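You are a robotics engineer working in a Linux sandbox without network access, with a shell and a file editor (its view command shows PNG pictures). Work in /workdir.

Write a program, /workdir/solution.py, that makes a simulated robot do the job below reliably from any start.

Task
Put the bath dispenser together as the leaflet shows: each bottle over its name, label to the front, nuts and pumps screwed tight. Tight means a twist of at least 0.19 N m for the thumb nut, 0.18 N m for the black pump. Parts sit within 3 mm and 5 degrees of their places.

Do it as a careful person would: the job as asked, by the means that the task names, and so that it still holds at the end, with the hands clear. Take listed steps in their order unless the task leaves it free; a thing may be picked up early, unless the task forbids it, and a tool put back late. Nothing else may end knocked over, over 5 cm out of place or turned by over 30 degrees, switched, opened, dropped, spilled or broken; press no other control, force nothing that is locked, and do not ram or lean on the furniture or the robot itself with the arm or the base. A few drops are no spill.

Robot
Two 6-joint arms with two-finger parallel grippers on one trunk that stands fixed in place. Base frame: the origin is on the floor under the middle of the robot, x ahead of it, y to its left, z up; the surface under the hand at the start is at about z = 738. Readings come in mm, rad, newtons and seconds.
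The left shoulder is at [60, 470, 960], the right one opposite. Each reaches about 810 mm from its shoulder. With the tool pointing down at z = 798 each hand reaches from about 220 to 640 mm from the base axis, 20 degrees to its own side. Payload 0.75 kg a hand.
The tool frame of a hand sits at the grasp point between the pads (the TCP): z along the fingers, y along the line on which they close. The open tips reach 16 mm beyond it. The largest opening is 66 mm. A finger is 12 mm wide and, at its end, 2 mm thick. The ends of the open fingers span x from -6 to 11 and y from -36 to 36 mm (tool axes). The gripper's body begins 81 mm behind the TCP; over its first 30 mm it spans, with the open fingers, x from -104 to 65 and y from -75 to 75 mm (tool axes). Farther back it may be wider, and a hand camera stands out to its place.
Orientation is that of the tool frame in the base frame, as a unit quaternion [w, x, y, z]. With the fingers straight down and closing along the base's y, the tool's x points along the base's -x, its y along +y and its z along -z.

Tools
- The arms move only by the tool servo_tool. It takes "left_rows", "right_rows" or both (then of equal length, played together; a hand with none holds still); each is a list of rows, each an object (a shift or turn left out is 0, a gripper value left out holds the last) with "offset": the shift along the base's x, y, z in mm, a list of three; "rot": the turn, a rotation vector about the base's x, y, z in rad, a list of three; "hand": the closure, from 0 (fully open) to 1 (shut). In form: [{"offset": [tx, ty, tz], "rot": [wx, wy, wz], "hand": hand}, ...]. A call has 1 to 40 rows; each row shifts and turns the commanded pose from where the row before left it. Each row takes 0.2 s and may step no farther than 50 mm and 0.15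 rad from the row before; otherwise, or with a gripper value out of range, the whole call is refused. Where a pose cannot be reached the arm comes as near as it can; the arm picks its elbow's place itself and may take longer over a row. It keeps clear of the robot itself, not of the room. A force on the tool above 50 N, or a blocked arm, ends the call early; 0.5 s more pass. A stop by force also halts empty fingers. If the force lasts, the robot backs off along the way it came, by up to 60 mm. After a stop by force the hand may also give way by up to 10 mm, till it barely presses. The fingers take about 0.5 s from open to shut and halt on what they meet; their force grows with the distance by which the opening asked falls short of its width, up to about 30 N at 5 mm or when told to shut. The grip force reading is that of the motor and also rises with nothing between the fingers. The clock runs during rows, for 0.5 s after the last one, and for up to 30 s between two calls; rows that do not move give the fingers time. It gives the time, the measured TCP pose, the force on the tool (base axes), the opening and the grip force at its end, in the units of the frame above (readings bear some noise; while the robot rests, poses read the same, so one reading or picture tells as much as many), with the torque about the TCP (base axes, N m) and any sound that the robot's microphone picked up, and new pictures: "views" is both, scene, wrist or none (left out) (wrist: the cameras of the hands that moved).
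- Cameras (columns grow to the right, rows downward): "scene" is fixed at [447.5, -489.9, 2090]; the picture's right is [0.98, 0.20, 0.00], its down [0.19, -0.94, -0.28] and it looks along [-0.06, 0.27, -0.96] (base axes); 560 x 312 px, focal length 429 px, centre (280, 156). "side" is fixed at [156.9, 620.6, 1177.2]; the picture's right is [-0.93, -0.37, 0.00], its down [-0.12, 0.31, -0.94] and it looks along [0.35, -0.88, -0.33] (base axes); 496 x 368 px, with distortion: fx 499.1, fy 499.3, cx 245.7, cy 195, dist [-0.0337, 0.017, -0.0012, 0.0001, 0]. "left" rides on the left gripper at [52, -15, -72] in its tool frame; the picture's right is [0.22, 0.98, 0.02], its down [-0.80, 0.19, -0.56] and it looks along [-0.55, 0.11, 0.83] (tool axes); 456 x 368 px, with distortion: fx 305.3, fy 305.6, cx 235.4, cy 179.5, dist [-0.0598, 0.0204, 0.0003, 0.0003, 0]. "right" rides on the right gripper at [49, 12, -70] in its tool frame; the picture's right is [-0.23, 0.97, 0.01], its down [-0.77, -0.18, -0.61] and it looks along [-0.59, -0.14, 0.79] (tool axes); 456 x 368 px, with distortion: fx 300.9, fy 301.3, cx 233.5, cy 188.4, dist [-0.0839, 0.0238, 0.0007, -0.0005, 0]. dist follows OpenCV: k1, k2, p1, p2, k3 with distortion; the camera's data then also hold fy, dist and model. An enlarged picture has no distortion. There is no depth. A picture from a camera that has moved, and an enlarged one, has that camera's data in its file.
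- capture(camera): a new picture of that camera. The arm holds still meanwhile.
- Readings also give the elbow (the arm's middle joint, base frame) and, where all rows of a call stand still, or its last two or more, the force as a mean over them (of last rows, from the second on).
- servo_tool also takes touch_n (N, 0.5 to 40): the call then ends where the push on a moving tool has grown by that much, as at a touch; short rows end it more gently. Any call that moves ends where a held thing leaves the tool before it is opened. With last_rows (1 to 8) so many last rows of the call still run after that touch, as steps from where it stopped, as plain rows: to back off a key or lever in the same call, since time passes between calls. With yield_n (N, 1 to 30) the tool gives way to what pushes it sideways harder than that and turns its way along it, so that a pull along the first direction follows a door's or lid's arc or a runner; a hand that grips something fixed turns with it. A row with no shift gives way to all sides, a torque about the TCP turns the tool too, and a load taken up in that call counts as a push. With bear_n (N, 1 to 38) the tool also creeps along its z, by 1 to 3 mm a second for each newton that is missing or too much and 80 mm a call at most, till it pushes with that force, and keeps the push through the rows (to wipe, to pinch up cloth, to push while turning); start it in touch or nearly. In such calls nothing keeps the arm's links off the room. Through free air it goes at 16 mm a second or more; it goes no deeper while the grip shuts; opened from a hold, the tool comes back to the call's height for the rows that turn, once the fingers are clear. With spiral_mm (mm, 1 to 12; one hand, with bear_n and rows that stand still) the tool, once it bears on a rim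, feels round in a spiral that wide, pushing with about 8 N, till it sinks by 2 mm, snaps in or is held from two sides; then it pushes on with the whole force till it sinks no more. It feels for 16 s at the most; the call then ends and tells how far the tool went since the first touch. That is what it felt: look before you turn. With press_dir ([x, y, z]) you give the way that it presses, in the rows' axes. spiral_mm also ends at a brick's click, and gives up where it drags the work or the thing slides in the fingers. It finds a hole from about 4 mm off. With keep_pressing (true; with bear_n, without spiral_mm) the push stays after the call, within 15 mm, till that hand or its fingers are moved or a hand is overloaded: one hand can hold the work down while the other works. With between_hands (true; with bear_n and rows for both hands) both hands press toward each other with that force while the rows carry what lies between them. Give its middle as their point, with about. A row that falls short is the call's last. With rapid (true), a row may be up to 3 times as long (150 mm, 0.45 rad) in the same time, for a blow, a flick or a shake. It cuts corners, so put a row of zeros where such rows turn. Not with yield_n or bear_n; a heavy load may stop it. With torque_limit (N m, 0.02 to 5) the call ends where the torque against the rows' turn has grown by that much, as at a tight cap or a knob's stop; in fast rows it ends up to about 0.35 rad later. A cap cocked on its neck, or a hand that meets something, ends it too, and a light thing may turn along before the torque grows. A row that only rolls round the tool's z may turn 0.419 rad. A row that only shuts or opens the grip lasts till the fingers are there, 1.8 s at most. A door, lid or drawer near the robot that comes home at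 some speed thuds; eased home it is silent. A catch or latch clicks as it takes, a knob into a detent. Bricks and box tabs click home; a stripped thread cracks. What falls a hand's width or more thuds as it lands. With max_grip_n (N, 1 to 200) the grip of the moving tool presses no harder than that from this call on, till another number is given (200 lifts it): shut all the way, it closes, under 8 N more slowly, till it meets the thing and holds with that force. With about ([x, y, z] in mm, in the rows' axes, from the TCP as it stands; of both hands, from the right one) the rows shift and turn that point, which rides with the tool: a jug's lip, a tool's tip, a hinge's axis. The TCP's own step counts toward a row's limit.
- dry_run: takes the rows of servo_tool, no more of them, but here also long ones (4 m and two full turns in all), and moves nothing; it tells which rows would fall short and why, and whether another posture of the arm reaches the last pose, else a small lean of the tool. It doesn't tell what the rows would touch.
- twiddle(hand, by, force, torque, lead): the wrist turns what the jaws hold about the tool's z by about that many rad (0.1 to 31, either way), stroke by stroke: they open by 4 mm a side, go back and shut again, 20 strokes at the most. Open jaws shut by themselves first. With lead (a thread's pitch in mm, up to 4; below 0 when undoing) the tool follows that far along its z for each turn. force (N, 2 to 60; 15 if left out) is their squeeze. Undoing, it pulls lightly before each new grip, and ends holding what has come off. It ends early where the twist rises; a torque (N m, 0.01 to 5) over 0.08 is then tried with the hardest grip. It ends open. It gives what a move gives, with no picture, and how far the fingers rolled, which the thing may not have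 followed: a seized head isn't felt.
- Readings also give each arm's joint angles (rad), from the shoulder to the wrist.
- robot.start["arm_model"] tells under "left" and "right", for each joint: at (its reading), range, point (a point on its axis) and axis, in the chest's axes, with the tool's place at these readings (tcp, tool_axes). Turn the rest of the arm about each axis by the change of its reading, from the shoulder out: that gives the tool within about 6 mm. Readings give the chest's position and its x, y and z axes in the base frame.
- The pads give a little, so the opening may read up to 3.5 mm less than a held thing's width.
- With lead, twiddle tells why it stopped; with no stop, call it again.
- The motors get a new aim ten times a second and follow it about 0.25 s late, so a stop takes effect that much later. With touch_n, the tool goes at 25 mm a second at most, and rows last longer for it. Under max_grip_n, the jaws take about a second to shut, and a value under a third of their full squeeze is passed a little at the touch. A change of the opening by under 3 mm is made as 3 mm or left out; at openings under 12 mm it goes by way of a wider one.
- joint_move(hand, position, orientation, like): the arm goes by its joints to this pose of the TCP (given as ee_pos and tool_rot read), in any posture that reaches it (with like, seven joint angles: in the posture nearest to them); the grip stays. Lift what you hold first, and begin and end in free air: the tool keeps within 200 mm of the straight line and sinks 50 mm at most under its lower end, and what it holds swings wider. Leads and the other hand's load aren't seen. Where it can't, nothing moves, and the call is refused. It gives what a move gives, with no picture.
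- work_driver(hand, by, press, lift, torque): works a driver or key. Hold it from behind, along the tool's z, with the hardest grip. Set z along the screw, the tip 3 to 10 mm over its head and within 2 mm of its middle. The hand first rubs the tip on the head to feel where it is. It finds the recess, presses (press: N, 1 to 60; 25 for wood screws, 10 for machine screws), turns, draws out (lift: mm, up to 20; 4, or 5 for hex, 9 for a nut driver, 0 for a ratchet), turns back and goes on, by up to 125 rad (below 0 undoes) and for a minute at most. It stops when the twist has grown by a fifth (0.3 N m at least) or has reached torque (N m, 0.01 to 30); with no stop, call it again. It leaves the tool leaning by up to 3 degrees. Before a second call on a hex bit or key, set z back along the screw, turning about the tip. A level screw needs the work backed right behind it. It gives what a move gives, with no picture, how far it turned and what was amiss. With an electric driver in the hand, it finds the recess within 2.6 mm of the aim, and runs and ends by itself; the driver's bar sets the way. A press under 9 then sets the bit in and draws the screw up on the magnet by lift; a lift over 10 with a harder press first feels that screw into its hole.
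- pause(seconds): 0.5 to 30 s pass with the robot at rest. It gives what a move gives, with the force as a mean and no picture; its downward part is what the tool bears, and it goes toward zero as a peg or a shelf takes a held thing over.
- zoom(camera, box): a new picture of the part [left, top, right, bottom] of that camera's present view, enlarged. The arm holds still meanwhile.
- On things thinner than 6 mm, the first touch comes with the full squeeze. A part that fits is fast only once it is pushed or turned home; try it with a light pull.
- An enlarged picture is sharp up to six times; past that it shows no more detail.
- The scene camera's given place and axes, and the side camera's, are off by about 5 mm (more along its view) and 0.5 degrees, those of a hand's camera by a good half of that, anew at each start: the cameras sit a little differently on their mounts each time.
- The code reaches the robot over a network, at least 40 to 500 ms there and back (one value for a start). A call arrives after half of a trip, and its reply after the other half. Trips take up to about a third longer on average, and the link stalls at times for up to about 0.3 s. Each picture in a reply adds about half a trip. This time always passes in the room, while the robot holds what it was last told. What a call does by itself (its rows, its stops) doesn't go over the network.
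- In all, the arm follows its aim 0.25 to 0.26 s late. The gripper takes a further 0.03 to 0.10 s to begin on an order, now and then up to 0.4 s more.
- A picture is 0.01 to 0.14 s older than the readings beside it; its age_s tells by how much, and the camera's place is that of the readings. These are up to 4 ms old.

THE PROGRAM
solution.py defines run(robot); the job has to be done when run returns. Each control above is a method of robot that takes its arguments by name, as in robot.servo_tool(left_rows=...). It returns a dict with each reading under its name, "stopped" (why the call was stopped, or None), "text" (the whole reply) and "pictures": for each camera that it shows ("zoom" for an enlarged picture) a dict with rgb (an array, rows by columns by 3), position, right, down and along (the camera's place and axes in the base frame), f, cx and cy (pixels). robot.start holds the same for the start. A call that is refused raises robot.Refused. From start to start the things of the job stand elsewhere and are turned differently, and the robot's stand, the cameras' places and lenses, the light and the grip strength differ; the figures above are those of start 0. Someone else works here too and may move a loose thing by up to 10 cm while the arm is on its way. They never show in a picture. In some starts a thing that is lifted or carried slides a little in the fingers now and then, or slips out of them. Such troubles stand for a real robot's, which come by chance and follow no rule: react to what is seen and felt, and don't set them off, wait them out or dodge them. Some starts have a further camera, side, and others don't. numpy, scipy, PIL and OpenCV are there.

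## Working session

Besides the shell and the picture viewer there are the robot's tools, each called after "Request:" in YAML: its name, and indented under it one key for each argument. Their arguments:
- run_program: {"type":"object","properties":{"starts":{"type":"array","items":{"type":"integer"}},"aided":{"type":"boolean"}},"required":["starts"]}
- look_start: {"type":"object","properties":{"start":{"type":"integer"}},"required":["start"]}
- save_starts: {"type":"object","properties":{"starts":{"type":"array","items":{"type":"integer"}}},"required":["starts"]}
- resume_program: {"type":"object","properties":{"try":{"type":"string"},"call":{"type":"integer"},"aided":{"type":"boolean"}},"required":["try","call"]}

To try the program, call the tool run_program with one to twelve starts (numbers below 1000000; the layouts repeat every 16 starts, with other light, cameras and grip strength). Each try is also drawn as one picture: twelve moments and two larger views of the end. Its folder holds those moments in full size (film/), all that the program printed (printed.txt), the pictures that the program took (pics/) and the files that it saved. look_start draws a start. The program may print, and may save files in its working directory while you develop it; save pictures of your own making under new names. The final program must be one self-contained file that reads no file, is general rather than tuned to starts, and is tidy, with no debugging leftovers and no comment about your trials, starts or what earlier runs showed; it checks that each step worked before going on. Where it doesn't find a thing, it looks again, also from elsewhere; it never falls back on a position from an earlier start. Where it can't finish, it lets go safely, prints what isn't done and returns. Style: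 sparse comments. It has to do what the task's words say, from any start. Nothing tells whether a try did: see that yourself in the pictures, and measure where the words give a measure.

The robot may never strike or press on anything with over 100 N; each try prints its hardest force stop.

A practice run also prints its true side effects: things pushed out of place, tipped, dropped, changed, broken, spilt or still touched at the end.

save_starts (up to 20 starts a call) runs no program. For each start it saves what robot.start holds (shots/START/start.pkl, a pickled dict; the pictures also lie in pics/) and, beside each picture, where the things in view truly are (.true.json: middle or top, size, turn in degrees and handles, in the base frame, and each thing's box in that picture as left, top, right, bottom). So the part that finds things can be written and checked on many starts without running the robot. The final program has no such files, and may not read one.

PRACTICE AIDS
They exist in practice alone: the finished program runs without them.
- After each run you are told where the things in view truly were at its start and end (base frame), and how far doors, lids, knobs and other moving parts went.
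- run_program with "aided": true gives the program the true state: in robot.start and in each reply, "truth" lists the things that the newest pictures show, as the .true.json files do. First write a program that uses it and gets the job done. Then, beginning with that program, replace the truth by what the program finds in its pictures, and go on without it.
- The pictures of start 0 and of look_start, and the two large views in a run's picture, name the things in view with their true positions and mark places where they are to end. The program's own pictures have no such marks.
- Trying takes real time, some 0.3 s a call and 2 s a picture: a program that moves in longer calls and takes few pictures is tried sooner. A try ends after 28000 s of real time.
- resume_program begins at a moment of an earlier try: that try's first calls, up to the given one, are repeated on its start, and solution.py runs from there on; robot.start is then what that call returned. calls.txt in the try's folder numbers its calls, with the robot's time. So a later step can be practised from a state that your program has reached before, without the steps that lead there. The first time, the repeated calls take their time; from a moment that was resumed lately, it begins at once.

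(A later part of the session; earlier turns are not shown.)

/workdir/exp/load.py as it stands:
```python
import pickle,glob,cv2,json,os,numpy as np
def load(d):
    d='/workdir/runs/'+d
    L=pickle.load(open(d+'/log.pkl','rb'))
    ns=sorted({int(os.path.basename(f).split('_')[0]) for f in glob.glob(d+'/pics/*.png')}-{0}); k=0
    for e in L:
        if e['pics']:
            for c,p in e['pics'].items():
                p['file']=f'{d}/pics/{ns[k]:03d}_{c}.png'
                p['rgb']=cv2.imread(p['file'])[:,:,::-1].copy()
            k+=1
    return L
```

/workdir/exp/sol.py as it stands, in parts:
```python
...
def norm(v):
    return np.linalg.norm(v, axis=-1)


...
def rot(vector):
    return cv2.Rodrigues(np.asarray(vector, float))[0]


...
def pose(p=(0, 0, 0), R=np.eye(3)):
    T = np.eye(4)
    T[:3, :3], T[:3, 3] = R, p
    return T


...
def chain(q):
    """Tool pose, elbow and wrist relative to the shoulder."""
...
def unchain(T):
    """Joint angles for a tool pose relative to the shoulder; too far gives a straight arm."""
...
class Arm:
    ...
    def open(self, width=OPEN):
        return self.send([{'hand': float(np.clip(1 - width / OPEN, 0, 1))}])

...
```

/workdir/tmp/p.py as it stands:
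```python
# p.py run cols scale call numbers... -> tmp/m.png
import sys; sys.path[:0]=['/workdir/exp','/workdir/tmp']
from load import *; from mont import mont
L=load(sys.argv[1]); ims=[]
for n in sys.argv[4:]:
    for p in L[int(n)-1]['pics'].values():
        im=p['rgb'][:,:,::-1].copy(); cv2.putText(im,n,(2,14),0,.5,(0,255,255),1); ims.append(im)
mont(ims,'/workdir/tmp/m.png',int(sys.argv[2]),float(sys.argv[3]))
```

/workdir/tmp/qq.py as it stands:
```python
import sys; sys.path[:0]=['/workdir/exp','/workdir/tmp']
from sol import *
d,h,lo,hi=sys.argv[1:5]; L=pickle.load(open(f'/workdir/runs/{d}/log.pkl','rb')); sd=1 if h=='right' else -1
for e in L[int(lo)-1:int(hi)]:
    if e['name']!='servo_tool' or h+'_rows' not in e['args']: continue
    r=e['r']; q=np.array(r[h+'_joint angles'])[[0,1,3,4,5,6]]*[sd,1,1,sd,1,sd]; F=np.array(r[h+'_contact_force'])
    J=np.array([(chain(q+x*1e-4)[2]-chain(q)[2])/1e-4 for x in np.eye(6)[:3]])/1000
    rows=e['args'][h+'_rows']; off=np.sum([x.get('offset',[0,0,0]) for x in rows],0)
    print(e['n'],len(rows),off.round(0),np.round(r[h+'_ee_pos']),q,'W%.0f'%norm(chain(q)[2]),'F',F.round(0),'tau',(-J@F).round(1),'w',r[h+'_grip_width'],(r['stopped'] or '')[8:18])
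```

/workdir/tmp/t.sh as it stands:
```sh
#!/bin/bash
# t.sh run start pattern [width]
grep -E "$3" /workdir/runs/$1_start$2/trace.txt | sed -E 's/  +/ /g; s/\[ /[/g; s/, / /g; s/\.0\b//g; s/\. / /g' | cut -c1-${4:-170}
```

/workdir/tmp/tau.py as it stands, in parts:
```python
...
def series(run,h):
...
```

View /workdir/tmp/m.png

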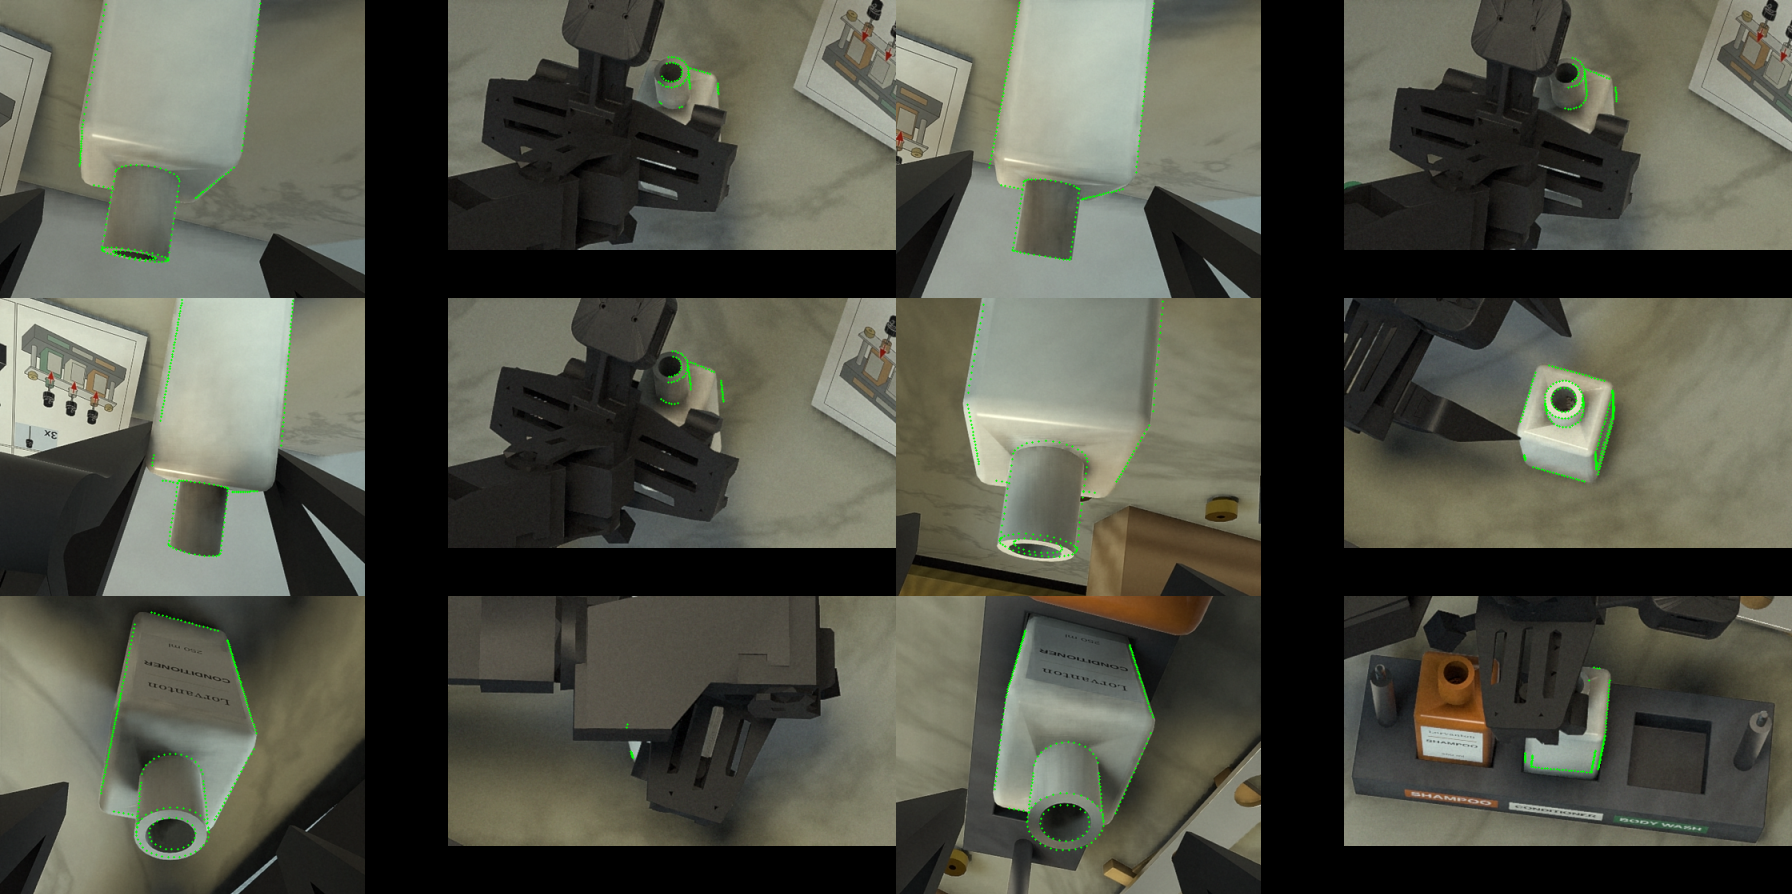

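```bash
cd /workdir && python3 tmp/qq.py 023_start38 left 245 256 | sed -E 's/ +/ /g; s/\. / /g'; cat > tmp/x.py <<'E'
import sys; sys.path[:0]=['/workdir/exp','/workdir/tmp']
from sol import *
L=pickle.load(open('runs/023_start38/log.pkl','rb'))
r=L[244]['r']; q=np.array(r['left_joint angles'])[[0,1,3,4,5,6]]*[-1,1,1,-1,1,-1]; T=chain(q)[0]
for e in L[247:250]:
    for i,row in enumerate(e['args']['left_rows']):
        T=pose(T[:3,3]+row['offset'],rot(row['rot'])@T[:3,:3])
        if i%4==0: print(e['n'],i,unchain(T),T[:3,3].round())
print(L[248]['r']['text'][-900:])
print(pickle.load(open('shots/0/start.pkl','rb'))['arm_model']['left']['joints'] if 0 else [j['range'] for j in pickle.load(open('shots/0/start.pkl','rb'))['arm_model']['left']['joints']])
E
python3 tmp/x.py | cut -c1-700; python3 tmp/p.py 023_start38 2 1 158 189
```

```text
245 6 [ 1 -1 60.] [481 24 879.] [-0.73 0.68 1.27 -0.43 0.7 -2.41] W520 F [ 3 -2 -12.] tau [-0.3 -6.4 -2.9] w 45.6 
248 40 [-158 87 69.] [330 108 978.] [-0.78 0.74 0.84 -0.4 2.09 -0.72] W575 F [-13 12 -6.] tau [ 0.3 -0.2 -1.9] w 45.6 
249 40 [ 24 -94 -1.] [315 125 975.] [-0.89 0.74 0.84 -0.12 2.19 -0.19] W574 F [ 9 -11 0.] tau [-0 -2.4 0.1] w 45.6 
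250 22 [ -20 -8 -105.] [314 126 975.] [-0.9 0.74 0.85 -0.11 2.19 -0.16] W574 F [ 18 -22 -2.] tau [-0.3 -6 -0.3] w 45.6 
253 40 [ 9 -73 -53.] [312 122 979.] [-0.93 0.74 0.83 -0.04 2.19 -0.04] W575 F [-9 13 -9.] tau [-0.3 -2.2 -2.7] w 45.6 
254 31 [ 9 -55 -53.] [320 67 918.] [-1.19 0.74 1.03 0.48 1.75 0.95] W554 F [ 8 -18 -6.] tau [-0.3 -5.4 -0.5] w 45.6 
255 40 [ 63 -22 154.] [ 376 46 1083.] [-1.04 0.79 0.28 0.34 2.01 -0.5 ] W605 F [-3 6 -2.] tau [-0 0.8 0.3] w 45.6 
256 40 [103 -27 -11.] [ 378 45 1082.] [-1.04 0.8 0.27 0.32 2.01 -0.56] W605 F [-4 10 -6.] tau [-0.6 0.3 0 ] w 45.6 
248 0 [-0.73  0.67  1.27 -0.42  0.71 -2.42] [ 421. -447.  -75.]
248 4 [-0.73  0.58  1.18 -0.36  0.87 -2.51] [ 418. -445.   -6.]
248 8 [-0.7   0.65  1.07 -0.43  1.03 -2.32] [ 414. -446.  -12.]
248 12 [-0.68  0.71  0.96 -0.51  1.19 -2.07] [ 405. -447.  -11.]
248 16 [-0.67  0.72  0.95 -0.56  1.33 -1.84] [ 384. -438.  -11.]
248 20 [-0.68  0.71  0.96 -0.57  1.45 -1.62] [ 358. -426.  -11.]
248 24 [-0.69  0.7   0.97 -0.55  1.57 -1.42] [ 333. -411.  -12.]
248 28 [-0.71  0.7   0.99 -0.52  1.68 -1.22] [ 310. -397.  -12.]
248 32 [-0.74  0.69  1.   -0.46  1.78 -1.02] [ 289. -383.  -12.]
248 36 [-0.78  0.68  1.02 -0.38  1.86 -0.82] [ 273. -369.  -12.]
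249 0 [-0.82  0.67  1.03 -0.29  1.93 -0.61] [ 260. -357.  -12.]
249 4 [-0.86  0.67  1.04 -0.19  1.97 -0.4 ] [ 253. -347.  -12.]
249 8 [-0.91  0.66  1.05 -0.07  1.99 -0.18] [ 249. -341.  -12.]
249 12 [-0.96  0.66  1.06  0.05  1.99  0.04] [ 250. -340.  -12.]
249 16 [-1.    0.66  1.06  0.16  1.96  0.25] [ 253. -343.  -12.]
249 20 [-1.05  0.66  1.06  0.27  1.92  0.46] [ 259. -351.  -12.]
249 24 [-1.09  0.66  1.06  0.37  1.86  0.67] [ 265. -364.  -12.]
249 28 [-1.13  0.66  1.05  0.45  1.78  0.87] [ 272. -383.  -13.]
249 32 [-1.17  0.67  1.05  0.51  1.68  1.06] [ 278. -406.  -13.]
249 36 [-1.19  0.67  1.04  0.55  1.57  1.25] [ 284. -432.  -13.]
250 0 [-1.21  0.62  1.06  0.57  1.45  1.45] [ 287. -456.    7.]
250 4 [-1.22  0.55  1.19  0.58  1.28  1.6 ] [ 283. -462.    7.]
250 8 [-1.21  0.45  1.36  0.57  1.09  1.78] [ 277. -462.    5.]
250 12 [-1.19  0.37  1.49  0.52  0.91  2.01] [ 270. -462.    4.]
250 16 [-1.17  0.4   1.6   0.5   0.74  2.16] [ 266. -462.  -42.]
250 20 [-1.17  0.52  1.67  0.63  0.58  1.99] [ 267. -462. -111.]
125.3, 975.0]
left_tool_rot: [-0.296, 0.341, 0.885, 0.113]
left_contact_force: [9.0, -11.1, 0.1]
left_ft_torque: [-0.06, 0.09, 0.04]
left_grip_width: 45.6
left_grasp_force: 32.2
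left_joint angles: [0.89, 0.745, 0.0, 0.845, 0.115, 2.189, 0.188]
left_elbow: [215.9, 278.0, 1140.2]
left hand out of reach, approached as far as the arm can: row 10 (row 10: joint 5 at its end (1 is at the shoulder); short by 2.0 mm and 0.07 rad)
right_ee_pos: [188.6, -802.2, 1088.5]
right_tool_rot: [0.059, 0.563, 0.823, -0.042]
right_contact_force: [0.7, -2.2, -4.6]
right_ft_torque: [-0.26, -0.21, 0.06]
right_grip_width: 66.0
right_grasp_force: 0.1
right_joint angles: [-1.201, -0.103, 0.0, 1.602, 0.0, 1.499, -0.002]
right_elbow: [70.0, -496.1, 1264.9]
left joints allow a turn about the tool's z of: [3.142, -2.793]
chest position: [0.1, -0.0, 960.1]
chest axes: [[1.0, 0.0, 0.0], [0.0, 1.0, 0.0], [0.0, 0.0, 1.0]]Traceback (most recent call last):
  File "/workdir/tmp/x.py", line 10, in <module>
    print(pickle.load(open('shots/0/start.pkl','rb'))['arm_model']['left']['joints'] if 0 else [j['range'] for j in pickle.load(open('shots/0/start.pkl','rb'))['arm_model']['left']['joints']])
                                                                                                                    ~~~~~~~~~~~~~~~~~~~~~~~~~~~~~~~~~~~~~~~~~~~~~~~~~~~~~~~~~~~~~~~~^^^^^^^^^^
KeyError: 'joints'
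```

View /workdir/tmp/m.png

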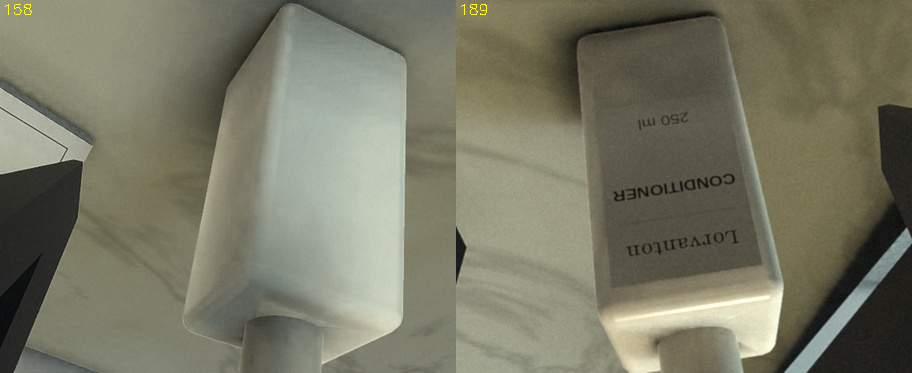

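```bash
cd /workdir && tmp/t.sh 023 43 "LEG|TROUBLE|PECK|SEATED|!!|REFOUND|SCREWED" 130 | cut -c1-130 | sed -E 's/w [0-9.]+ \[[^]]*\]//; s/tilt \[0 0.?\]//' | awk '!(/out of reach/ && c++>3) && !(/REFOUND/ && d++>7)' | awk '$1<340 || $1>1000' | head -75
```

```text
106 109 LEG bottle left lean 40  [443.72 92.34 733.81] [528.08 22.94 747.85]  margin 8
135 165 PECK bottle 25.2 [0 0.] False [2.7 2.1 0.3 -0.5 -0.5 0.1]
142 171 PECK bottle 25.2 [0 0.] True [-2.2 -2.7 -4.8 -2.1 0.7 -0.2]
145 175 SEATED bottle [-1.1 0.2 0.5 -1 0 -0.1]
164 191 LEG bottle left lean 30  [596.84 215.08 733.81] [309.32 30.13 732.57]  margin 8
185 223 SEATED bottle [5.1 2.8 8.9 -0.3 -1.4 1 ]
190 227 LEG bottle right lean 20  [313.96 23.62 732.69] [516.77 -47.22 747.8 ]  margin 8
214 263 PECK bottle 25.2 [0 0.] True [0 -1 -4.1 -0.4 -0.5 -0.2]
217 268 SEATED bottle [1.9 -0.9 0 -0.3 -0.9 -0.2]
222 272 LEG bottle right lean 45  [515.87 -48.23 747.95] [338.8 -17.05 732.57]  margin 8
248 302 SEATED bottle [-1.1 1.1 2.3 0.6 0.2 0.6]
253 306 LEG bottle right lean 20  [342.15 -16.82 732.69] [516.59 -47.07 747.84]  margin 8
267 321 !! stopped in row 8 (right hand): the held thing left the tool; the commanded pose is now the measured one | 
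267 321 TROUBLE in carry the bottle slipped out of the fingers
267 321 TROUBLE the bottle slipped out of the fingers
289 384 REFOUND bottle 0.44 3 [344.81 1.8 759.08] 90.42 2.12
296 415 REFOUND bottle 0.44 3 [344.81 1.8 759.08] 90.42 2.12
302 434 REFOUND bottle 0.44 3 [344.81 1.8 759.08] 90.42 2.12
310 470 LEG bottle left lean -45  [403.15 -36.58 759.71] [317.95 56.2 732.57] tilt [90 0.] margin 8
331 508 SEATED bottle [-1.5 0.4 1.3 -0.3 0.5 -0.5]
336 513 LEG bottle left lean 0  [318.9 55.48 732.65] [332.95 -3.8 732.57]  margin 8
1012 1451 PECK nut 4.5 [0 0.] True [-0.2 -0 -3.2 -0 -0.1 -0.2]
1013 1452 SEATED nut [0 0 -0 0 -0.1 -0.2]
1033 1493 !! stopped in row 12 (right hand): the torque grew by the amount asked; the commanded pose is now the measured one | 
1062 1549 !! stopped in row 17 (right hand): the torque grew by the amount asked; the commanded pose is now the measured one | 
1144 1723 !! stopped in row 36 (right hand): the torque grew by the amount asked; the commanded pose is now the measured one | 
1153 1735 !! stopped in row 7 (right hand): the torque grew by the amount asked; the commanded pose is now the measured one | 
1163 1744 !! stopped in row 4 (right hand): the torque grew by the amount asked; the commanded pose is now the measured one | 
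1165 1748 SCREWED nut 2 5.57 [121.83 3.25 125.86]
1176 1754 LEG pump right lean 40  [342.17 -305.83 837.66] [528.96 25.28 868.88]  margin 8
1198 1799 PECK pump 99.1 [0 0.] True [-1 -0.2 -5.9 0.1 -0.1 -0.3]
1208 1808 PECK pump 10.6 [0 0.] False [-0 -0.5 0.7 0.1 -0.4 -0.3]
1215 1812 PECK pump 10.6 [0 0.] True [-0.5 -0 -4.9 -0.2 -0.3 -0.1]
1217 1814 SEATED pump [0.5 -0.2 1.9 0.4 -0.4 -0.3]
1258 1904 !! stopped in row 8 (left hand): the torque grew by the amount asked; the commanded pose is now the measured one | 
1333 2061 TROUBLE something is under the hand
1354 2105 REFOUND pump 0.56 3 [410.19 -335.19 859.42] 0 0
1354 2105 LEG pump right lean 40  [411.2 -332.37 838.3 ] [528.98 25.17 868.86]  margin 8
1385 2159 PECK pump 99.1 [0 0.] True [-0.5 1.7 -9.4 0.5 0.4 -0 ]
1390 2162 TROUBLE in carry the pump cannot be set down as it is held
1390 2162 TROUBLE the pump cannot be set down as it is held
1396 2169 !! None | heard: thud
1413 2216 REFOUND pump 0.47 3 [479.25 -361.5 859.12] 0 0
1420 2242 REFOUND pump 0.55 3 [531.03 22.57 887.8 ] 0 0
1427 2288 REFOUND pump 0.49 3 [478.25 -361.29 859.48] 0 0
1434 2314 REFOUND pump 0.49 3 [478.25 -361.29 859.48] 0 0
1442 2348 TROUBLE the pump is out of reach
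1473 2476 LEG pump right lean 25  [480.26 -358.81 838 ] [518.11 -45.04 868.91]  margin 8
1498 2528 PECK pump 99.1 [0 0.] True [-0.3 -1.1 -7.6 -0.6 -0.7 -0.1]
1506 2536 PECK pump 10.6 [0 0.] False [-2.8 0.5 0.9 0.1 0.6 0.2]
1515 2542 PECK pump 10.6 [0 0.] True [0.9 -1 -5.8 -0.1 0 0.1]
1517 2544 SEATED pump [0.7 0.1 1.6 -0.5 -0.2 -0.3]
1522 2549 LEG pump right lean 25  [520.81 -45 868.94] [518.03 -45.01 868.87]  margin 8
1538 2568 !! stopped in row 16 (right hand): the force on the tool passed its limit at 50 N (the readings are from after the stop)
1539 2571 !! stopped in row 17 (right hand): the arm was blocked; the commanded pose is now the measured one | 
1540 2578 !! stopped in row 32 (right hand): the arm was blocked; the commanded pose is now the measured one | 
1540 2578 TROUBLE in carry the arm was stopped on its way
1541 2579 !! stopped in row 3 (right hand): the force on the tool passed its limit at 50 N (the readings are from after the stop);
1542 2581 !! stopped in row 5 (right hand): the force on the tool passed its limit at 50 N (the readings are from after the stop);
1542 2581 TROUBLE the arm was stopped on its way
1595 2802 LEG pump left lean 40  [510.53 -53.14 870.99] [520.91 16.44 868.79]  margin 8
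1615 2836 !! stopped in row 19 (left hand): the force on the tool passed its limit at 50 N (the readings are from after the stop);
1616 2838 !! stopped in row 6 (left hand): the force on the tool passed its limit at 50 N (the readings are from after the stop); 
1616 2838 TROUBLE in carry the arm was stopped on its way
1616 2838 TROUBLE the pump cannot be set down as it is held
1701 3010 !! stopped in row 19 (left hand): the torque grew by the amount asked; the commanded pose is now the measured one | 
1721 3049 !! stopped in row 29 (left hand): the torque grew by the amount asked; the commanded pose is now the measured one | 
1730 3067 !! stopped in row 23 (left hand): the torque grew by the amount asked; the commanded pose is now the measured one | 
1732 3070 SCREWED pump 2 0.88 [-71.24 0.16 133.43]
1743 3075 LEG pump left lean 35  [507.79 30.6 866.58] [495.75 -39.26 868.79]  margin 8
1756 3096 !! stopped in row 14 (left hand): the arm was blocked; the commanded pose is now the measured one | 
1757 3101 !! stopped in row 20 (left hand): the arm was blocked; the commanded pose is now the measured one | 
1758 3107 !! stopped in row 30 (left hand): the force on the tool passed its limit at 50 N (the readings are from after the stop);
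1760 3121 !! stopped in row 25 (left hand): the force on the tool passed its limit at 50 N (the readings are from after the stop);
1760 3121 TROUBLE in carry the arm was stopped on its way
```

```bash
cd /workdir && tmp/t.sh 023 43 "stroke pump|locate|check|lead|settle" 150 | awk '$1>1217 && $1<1356' | awk '!(/settle/ && $1<1326)' | awk '{if($3=="check" && $4!="pump" && $4!="stand") next; print}' | head -60; tmp/t.sh 023 43 "label|face|LEG" 100 | awk '$1<225' | awk '{if($3=="LEG")print "\n"$1,"LEG"; else if ($3=="face") printf "\n%s\n",$0; else if($1>150) printf "%s:q%s s%s f%s; ",$1,$4,$5,$6}'
```

```text
1222 1819 locate pump 0.51 [2 -0.7 0.1 0 0 -0.8]
1226 1834 locate pump 0.9 [-1.7 0.6 1.5 0 0 -6.6]
1236 1860 stroke pump left 100 of 100 0.09 False tw 0.18 w 30.6 [-17.2 11.4 3.2] [0.89 -1.18 -0.78] z 139.1
1241 1869 locate pump 0.81 [0.6 -0.3 0.5 -0 0 4.5]
1246 1888 stroke pump left 90 of 90 0.09 False tw 0.12 w 30.6 [-13.4 8.1 -0.2] [0.67 0.98 -0.66] z 138.83
1251 1894 locate pump 0.83 [-0.4 -1.3 0.1 -0 -0 8.1]
1258 1904 stroke pump left 13 of 40 0.09 True tw -0.16 w 30.6 [11.6 -6.8 3.3] [1.63 -1.6 -0.65] z 138.27
1263 1908 locate pump 0.85 [0.6 2.2 -0.4 -0 -0 2.9]
1269 1926 stroke pump left 25 of 26 0.26 False tw 0.2 w 30.6 [-16.5 11.2 0.5] [-0.13 0.04 -0.38] z 137.75
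1274 1934 locate pump 0.85 [0.1 0.2 0.1 -0 -0 7.1]
1282 1959 stroke pump left 26 of 26 0.26 False tw 0.12 w 30.3 [15.7 -18 -4.5] [-0.37 0.68 0.38] z 137.69
1287 1964 locate pump 0.81 [0.6 -1 -0.2 -0 -0 -0.6]
1297 1984 stroke pump left 26 of 26 0.26 False tw 0.04 w 30.6 [13 -14.1 -0.9] [-0.31 -0.43 0.46] z 137.28
1302 1989 locate pump 0.79 [0.2 -0.3 0 0 -0 1.8]
1307 2009 stroke pump left 90 of 90 0.12 False tw 0.15 w 30.6 [-17.7 12 -0.2] [0.6 0.79 -1.09] z 137.09
1312 2017 locate pump 0.81 [-0.3 0.1 0.1 0 -0 1.3]
1321 2044 stroke pump left 110 of 110 0.12 False tw 0.13 w 30.3 [-9.2 6.1 4.1] [1.09 -0.75 -1.09] z 136.49
1326 2053 locate pump 0.82 [0.3 -0 -0.1 0 0 -2.4]
1327 2054 settle 3.2 -3.7
1328 2055 settle 0.3 3.7
1329 2056 settle 3.3 -8.1
1330 2058 settle 2.5 -0.7
1331 2059 settle 0.6 3.8
1332 2060 settle 1.8 -7.6
1333 2061 settle 0.7 -1.4
1348 2071 check stand 0.7 0.7 [0.1 0.1 -0 -0 -0 0 ]
1348 2071 locate stand 0.7 [0.1 0.1 -0 -0 -0 0 ]
1348 2071 locate block 0.78 [0.1 0.5 0 0 0 0.2]
1348 2071 check pump 0.69 0.68 [-0 0.1 -0 -0 -0 -0.1]
1348 2071 check pump 0.69 0.67 [0 0.2 -0 -0 -0 -0.2]
1348 2071 lead scene 0.66 [407.86 -324.46 882.21] 1.82 16

106 LEG
153:q0 s1 f5.05; 
153 185 face 0 True [2.74 -1 -0.43 -1 ]

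164 LEG

190 LEG
198:q0 s1 f2.94; 204:q0 s1 f5.15; 207:q0 s1 f5; 
222 LEG
```

```bash
cd /workdir && cat > tmp/db.py <<'E'
import sys,glob; sys.path[:0]=['/workdir/exp','/workdir/tmp']
from tau import *
A=[]
for k,d in enumerate(sorted(glob.glob('runs/023_*'))):
    for h in 'left','right':
        S=series(d[5:],h)
        for a,b in zip(S,S[1:]):
            if a['stop'] or b['stop'] or max(a['gf'],b['gf'])>12 or abs(b['dq']).max()>.06: continue
            q=b['q']
            for j in 1,2,4:
                if a['dq'][j]*b['dq'][j]<0 and min(abs(a['dq'][j]),abs(b['dq'][j]))>.0015 and abs(a['dq']).max()<.3:
                    L=pickle.load if 0 else 0
                    A.append((k*2+(h=='right'),j,abs(b['d'][j]-a['d'][j]),abs(b['tau'][j]-a['tau'][j]),norm(chain(q)[0][:2,3]),norm(chain(q)[2]),6.86*np.sin(q[1]+.169)+4.19*np.sin(q[1]+q[2])+1.13*np.sin(q[1]+q[2]+q[4]),np.sign(b['dq'][j]),abs(b['dq'][j])))
A=np.array(A); A=A[~np.isnan(A[:,2])]
for j in 1,2,4:
    B=A[A[:,1]==j]; print('joint',j,len(B))
    for lo,hi in (300,500),(500,540),(540,565),(565,580),(580,600):
        C=B[(B[:,5]>lo)&(B[:,5]<=hi)]
        if len(C)>3: print('  W',lo,len(C),'width',(np.percentile(C[:,2],[16,50,84])*1e3).round(1),'tau',np.percentile(C[:,3],[16,50,84]).round(1),'model %.1f'%(5.8e-2*np.median(C[:,4])),'G %.1f'%np.median(C[:,6]))
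B=A[(A[:,1]==1)&(A[:,5]>560)]
print([(int(k),(B[:,0]==k).sum(),np.median(B[B[:,0]==k,2]/B[B[:,0]==k,6]*1e3).round(2)) for k in np.unique(B[:,0])])
for lo,hi in (500,600),(600,650),(650,700),(700,800):
    C=B[(B[:,4]>lo)&(B[:,4]<=hi)]; print(lo,len(C),(np.percentile(C[:,2],[16,50,84])*1e3).round(1),np.median(C[:,6]).round(1))
E
python3 tmp/db.py | sed 's/np.\(int\|float\)64//g'
```

```text
joint 1 447
  W 300 5 width [28.4 29.9 35.3] tau [4.9 5.3 5.5] model 27.6 G 8.2
  W 500 24 width [26.9 32.9 35. ] tau [4.6 5.  6.1] model 30.7 G 9.2
  W 540 66 width [29.1 33.8 36.7] tau [4.6 5.7 6.3] model 34.7 G 9.8
  W 565 64 width [27.4 33.5 37.4] tau [5.1 5.7 6.3] model 35.5 G 10.2
  W 580 288 width [21.5 33.8 39.5] tau [3.6 5.6 6.3] model 35.7 G 10.5
joint 2 518
  W 300 7 width [ 4.7  7.7 11.3] tau [0.8 2.  3.3] model 27.6 G 8.2
  W 500 26 width [ 2.4  8.  11.7] tau [1.8 2.5 3.2] model 35.5 G 9.7
  W 540 91 width [ 2.6  6.4 11.1] tau [0.9 2.2 2.9] model 34.7 G 9.8
  W 565 75 width [ 1.5  7.1 13.8] tau [0.7 1.7 2.7] model 35.6 G 10.3
  W 580 319 width [ 2.5  8.  16.9] tau [0.4 1.3 2.2] model 35.8 G 10.5
joint 4 533
  W 300 11 width [1.3 2.7 6.1] tau [0. 0. 0.] model 27.6 G 8.2
  W 500 40 width [1.1 3.5 6.9] tau [0. 0. 0.] model 30.7 G 9.2
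  W 540 105 width [1.  3.4 7. ] tau [0. 0. 0.] model 34.6 G 9.8
  W 565 72 width [0.9 3.2 9.1] tau [0. 0. 0.] model 35.3 G 10.2
  W 580 305 width [1.4 4.6 9.2] tau [0. 0. 0.] model 35.7 G 10.5
[(0, (25), (3.35)), (1, (31), (3.48)), (6, (28), (3.38)), (7, (57), (3.16)), (8, (22), (3.15)), (9, (12), (3.33)), (10, (75), (3.3)), (11, (24), (3.18)), (12, (11), (3.55)), (13, (27), (3.24)), (15, (20), (3.22)), (16, (23), (3.15)), (17, (18), (3.16))]
500 133 [21.3 32.1 36.5] 10.2
600 221 [25.9 34.8 39.8] 10.5
650 18 [ 6.3 34.6 42.9] 10.7
700 1 [38.5 38.5 38.5] 11.1
```

```bash
cd /workdir && tmp/t.sh 023 43 "locate|gripped|LOW" 150 | awk '$1>=1517 && $1<1540'; python3 tmp/qq.py 023_start43 right 1533 1540 | sed -E 's/ +/ /g; s/\. / /g'; echo == 47;  tmp/t.sh 023 47 "LEG pump|TROUBLE|PECK pump|SEATED pump|REFOUND|SCREWED pump|out of reach" 150 | sed -E 's/w [0-9.]+ \[[^]]*\]//; s/tilt \[0 0.?\]//' | head -34
```

```text
1522 2549 locate pump 0.53 [-1.2 2.5 0.1 -0 -0 -3.7]
1526 2554 locate pump 0.57 [0.4 -0.2 0.1 -0 -0 -0.3]
1529 2556 locate pump 0.48 [0 -0 0.1 -0 -0 -1.9]
1537 2564 gripped pump 30.9 31.56 [0.3 0.3 -0.3 -0.2 -0.3 0.2]
1533 2 [ 1 1 11.] [518 -44 897.] [ 0.76 0.74 1.05 -0.03 0.9 0.09] W551 F [ 5 4 -6.] tau [ 0.5 -4 -1.4] w 46.5 
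1534 2 [ -0 -1 -26.] [517 -44 891.] [ 0.76 0.75 1.05 -0.02 0.9 0.09] W551 F [-10 -9 2.] tau [-0.1 2.6 -0.2] w 46.5 
1535 2 [ 2 -1 24.] [519 -44 896.] [ 0.76 0.75 1.04 -0.03 0.92 0.09] W553 F [ 8 8 -5.] tau [-0.4 -4 -0.7] w 46.5 
1536 2 [-3 -0 -7.] [518 -44 893.] [ 0.75 0.74 1.05 -0.02 0.9 0.08] W551 F [17 17 -2.] tau [-0.6 -3.9 1 ] w 46.5 
1537 1 [0 0 0] [518 -44 893.] [ 0.76 0.74 1.06 -0.02 0.89 0.09] W550 F [12 10 0.] tau [ 0.5 -1.5 1.1] w 30.9 
1538 18 [-1 -2 89.] [502 -58 903.] [ 0.75 0.78 0.91 -0.01 1.19 0.09] W568 F [ -7 -6 -23.] tau [ -0.1 -11.7 -7.3] w 31.2 in row 16 
1539 33 [ 16 14 103.] [511 -51 894.] [ 0.75 0.82 0.87 -0.02 1.16 0.07] W572 F [ 2 2 -18.] tau [ -0.1 -10.6 -5.3] w 30.6 in row 17 
1540 40 [ 6 8 102.] [511 -49 894.] [ 0.76 0.84 0.84 -0.02 1.18 0.08] W575 F [-2 -3 -6.] tau [ 0.5 -3.2 -2.1] w 30.6 in row 32 
== 47
627 1136 LEG pump right lean 40  [604.79 -288.08 834.24] [475.05 74.23 863.79]  margin 8
651 1181 PECK pump 99.1 [0 0.] True [-1.4 0.5 -10.8 -0.5 0.5 -0.2]
661 1192 PECK pump 10.6 [0 0.] False [2.3 1.3 0.7 0.4 -0.2 -0.5]
672 1201 PECK pump 10.6 [0 0.] False [-0.2 0.3 -1.1 0.1 0.4 -0.2]
680 1208 PECK pump 10.6 [1.5 0 ] False [2 0.8 0.6 0.3 -0.1 -0.2]
693 1221 PECK pump 10.6 [-1.21 0.88] True [-0.1 -0.4 -7.2 -0.6 0.5 0.1]
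695 1223 SEATED pump [-0 1 0.3 -0.5 0.4 0.3]
871 1624 SCREWED pump 2 2.01 [-72.4 0.02 132.2 ]
880 1630 LEG pump right lean 25  [658.76 -244.43 834.28] [468.72 8.62 863.93]  margin 8
913 1680 PECK pump 99.1 [0 0.] True [0.4 -0.6 -8.9 -0.5 0.3 0 ]
925 1693 PECK pump 10.6 [0 0.] True [-0.2 -0.7 -9.2 -0.4 0.6 -0.5]
926 1695 SEATED pump [0.4 -0.4 0.5 -0.3 0.5 -0.4]
1042 2018 SCREWED pump 2 1.97 [-0.16 0.09 132.21]
1051 2023 LEG pump right lean 40  [712.75 -200.9 834.33] [462.96 -57.44 863.9 ]  margin 8
1076 2066 PECK pump 99.1 [0 0.] True [-0.1 0.7 -5.3 -0 0.4 -0.3]
1085 2075 PECK pump 10.6 [0 0.] False [1.5 1.4 0.2 0.5 -0 -0.2]
1093 2082 PECK pump 10.6 [0 0.] False [0.4 0.4 0.8 0.5 -0.1 -0.3]
1101 2088 PECK pump 10.6 [1.5 0 ] False [1.6 0.6 1.3 0.6 -0.1 -0.9]
1112 2097 PECK pump 10.6 [-1.21 0.88] False [3.8 0.5 1 0.3 -0.4 -0 ]
1123 2107 PECK pump 10.6 [0.46 -1.43] False [3.1 3.7 1.5 0.7 0 -0.4]
1132 2114 PECK pump 10.6 [0.46 1.43] False [1.6 1.5 1.4 0.7 -0.3 -0.6]
1142 2123 PECK pump 10.6 [-1.21 -0.88] False [2.6 0.1 0.6 0.2 -0.3 0.2]
1154 2134 PECK pump 10.6 [3 0.] False [2.2 0.9 1.5 0.5 0 -0.6]
1163 2141 PECK pump 10.6 [-2.7 1.3] False [1.4 0.8 1.3 0.5 -0.6 -0.2]
1173 2149 PECK pump 10.6 [1.87 -2.35] False [0.9 0.7 1 0.9 0.2 -0.6]
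1183 2158 PECK pump 10.6 [-0.67 2.92] False [1.6 0.8 0.5 0.4 0.3 -0.3]
1193 2166 PECK pump 10.6 [-0.67 -2.92] False [2.8 2.6 0.2 0.9 0.4 -0.9]
1202 2174 PECK pump 10.6 [1.87 2.35] False [1.9 1.3 0.8 0.3 -0.2 -0.1]
1211 2181 PECK pump 10.6 [-2.7 -1.3] False [1.6 0.2 0.4 0 0.4 -0.5]
1212 2182 TROUBLE in carry the pump does not go in
1212 2182 TROUBLE the pump cannot be set down as it is held
1235 2250 REFOUND pump 0.51 3 [471.65 10.04 878.46] 0 0
1235 2250 LEG pump right lean 25  [469.12 8.85 858.74] [463.06 -57.09 863.79]  margin 8
1243 2274 TROUBLE the pump is not where it was
```

```bash
cd /workdir && echo == 39;  tmp/t.sh 023 39 "LEG p|TROUBLE|PECK p|SEATED p|REFOUND|SCREWED pump|out of reach|locate plate" 150 | sed -E 's/w [0-9.]+ \[[^]]*\]//; s/tilt \[0 0.?\]//' | head -48
```

```text
== 39
315 457 LEG plate left lean 35  [654.32 79.04 751.21] [334.89 -14.76 741.81]  margin 8
319 472 locate plate 0.55 [-0.1 -0.9 0.1 -0 -0 -0.8]
322 474 locate plate 0.56 [-0.2 -0.3 0.1 -0 -0 -0.2]
331 484 locate plate 0.36 LOST
331 484 TROUBLE in carry the plate does not sit well in the fingers
334 487 locate plate 0.36 LOST
334 487 TROUBLE the plate does not sit well in the fingers
360 560 REFOUND plate 0.54 3 [652.68 80.77 756.29] 0.82 1.86
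360 560 LEG plate left lean 35  [652.5 81 753.39] [334.89 -14.76 741.81] tilt [1 0.] margin 8
364 594 locate plate 0.71 [-0.4 -0 0.7 -0 -0.1 -0 ]
367 596 locate plate 0.72 [-0 0.2 0 0.1 -0 0.1]
373 602 locate plate 0.66 [0.3 0 -1 -0.8 -0.1 0.2]
376 611 locate plate 0.84 [-0 0 -0 -0.1 0.1 -0 ]
379 616 SEATED plate [-2.3 0.9 3.5 -0.8 0.2 -0.8]
384 620 locate plate 0.74 [-0.5 -0.7 0 -0 -0 -0.7]
384 620 LEG plate right lean 20  [333.96 -17.43 741.83] [527.26 -22.8 859.89]  margin 8
389 634 locate plate 0.79 [-0.1 0.2 -0.1 0 0 0.1]
392 636 locate plate 0.78 [0.1 0.1 -0 0 0 -0 ]
399 644 locate plate 0.87 [2.5 -0.9 -0.6 -0.1 0.4 -1.1]
402 653 locate plate 0.74 [-0.5 0.3 0.3 0.2 -0.2 0.1]
408 659 PECK plate 27.1 [0 0.] True [-0.2 0.1 -7.3 0.3 0 -0.1]
410 659 locate plate 0.72 [-0.2 0.3 -0.5 0.6 0.2 -0 ]
415 665 PECK plate 15 [0 0.] True [0 0.9 -5.6 -0 0.2 0.4]
418 669 SEATED plate [0.8 -0.1 -1.8 0.5 0.1 -0.3]
423 673 locate plate 0.7 [1.2 0.1 -0.1 0 0 -0.2]
980 1684 LEG pump right lean 45  [415.55 -334.93 844.81] [540.54 46.07 876.11]  margin 8
1005 1733 PECK pump 99.1 [0 0.] True [1.1 -0.1 -8.7 1 0.4 -0.3]
1018 1747 PECK pump 10.6 [0 0.] False [2.1 -2 -0.5 -0.2 -0.2 -0 ]
1025 1753 PECK pump 10.6 [0 0.] True [-1 2.1 -6 0.5 0.2 0.1]
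1027 1756 SEATED pump [0.1 1 0.8 0.1 0.3 0.3]
1273 2297 SCREWED pump 2 2.49 [-71.42 0.06 132.25]
1282 2302 LEG pump right lean 30  [486.38 -315.51 844.84] [528.62 -23.34 876.09]  margin 8
1308 2350 PECK pump 99.1 [0 0.] True [1.9 2.1 -9 0.8 0 -0.1]
1319 2363 PECK pump 10.6 [0 0.] False [0.7 -2.4 -0.7 -0.1 -0.1 -0.1]
1330 2372 PECK pump 10.6 [0 0.] False [1.5 -2.3 -0.3 -0.4 -0.3 -0.1]
1344 2385 PECK pump 10.6 [1.5 0 ] False [0.7 -1.8 0.1 -0.6 -0.4 -0.5]
1352 2391 PECK pump 10.6 [-1.21 0.88] True [-1.9 0.6 -5.4 0.1 0.3 0 ]
1354 2394 SEATED pump [0.1 0.6 0.7 0.2 0.1 0.1]
1596 2902 TROUBLE the fingers missed the pump
1615 2944 REFOUND pump 0.39 3 [521.66 -69.34 853.36] 45.87 0
1615 2944 TROUBLE the pump is out of reach
1632 2998 REFOUND pump 0.6 3 [532.09 -23.37 891.41] 0 0
1663 3060 SCREWED pump 2 0.04 [0.51 -0.56 131.95]
1672 3065 LEG pump right lean 15  [556.77 -296 844.99] [516.36 -92.36 876.1 ]  margin 8
1692 3098 PECK pump 99.1 [0 0.] True [-0.6 -0.9 -5.5 -0.1 0.2 0.2]
1701 3108 PECK pump 10.6 [0 0.] False [1.8 1.8 -0.6 0.4 -0.5 -0.1]
1709 3114 PECK pump 10.6 [0 0.] True [-1.6 -1 -8.2 -0.3 0.6 0.2]
1710 3115 SEATED pump [-0.6 -0.3 1.6 -0.2 0.5 0.3]
```

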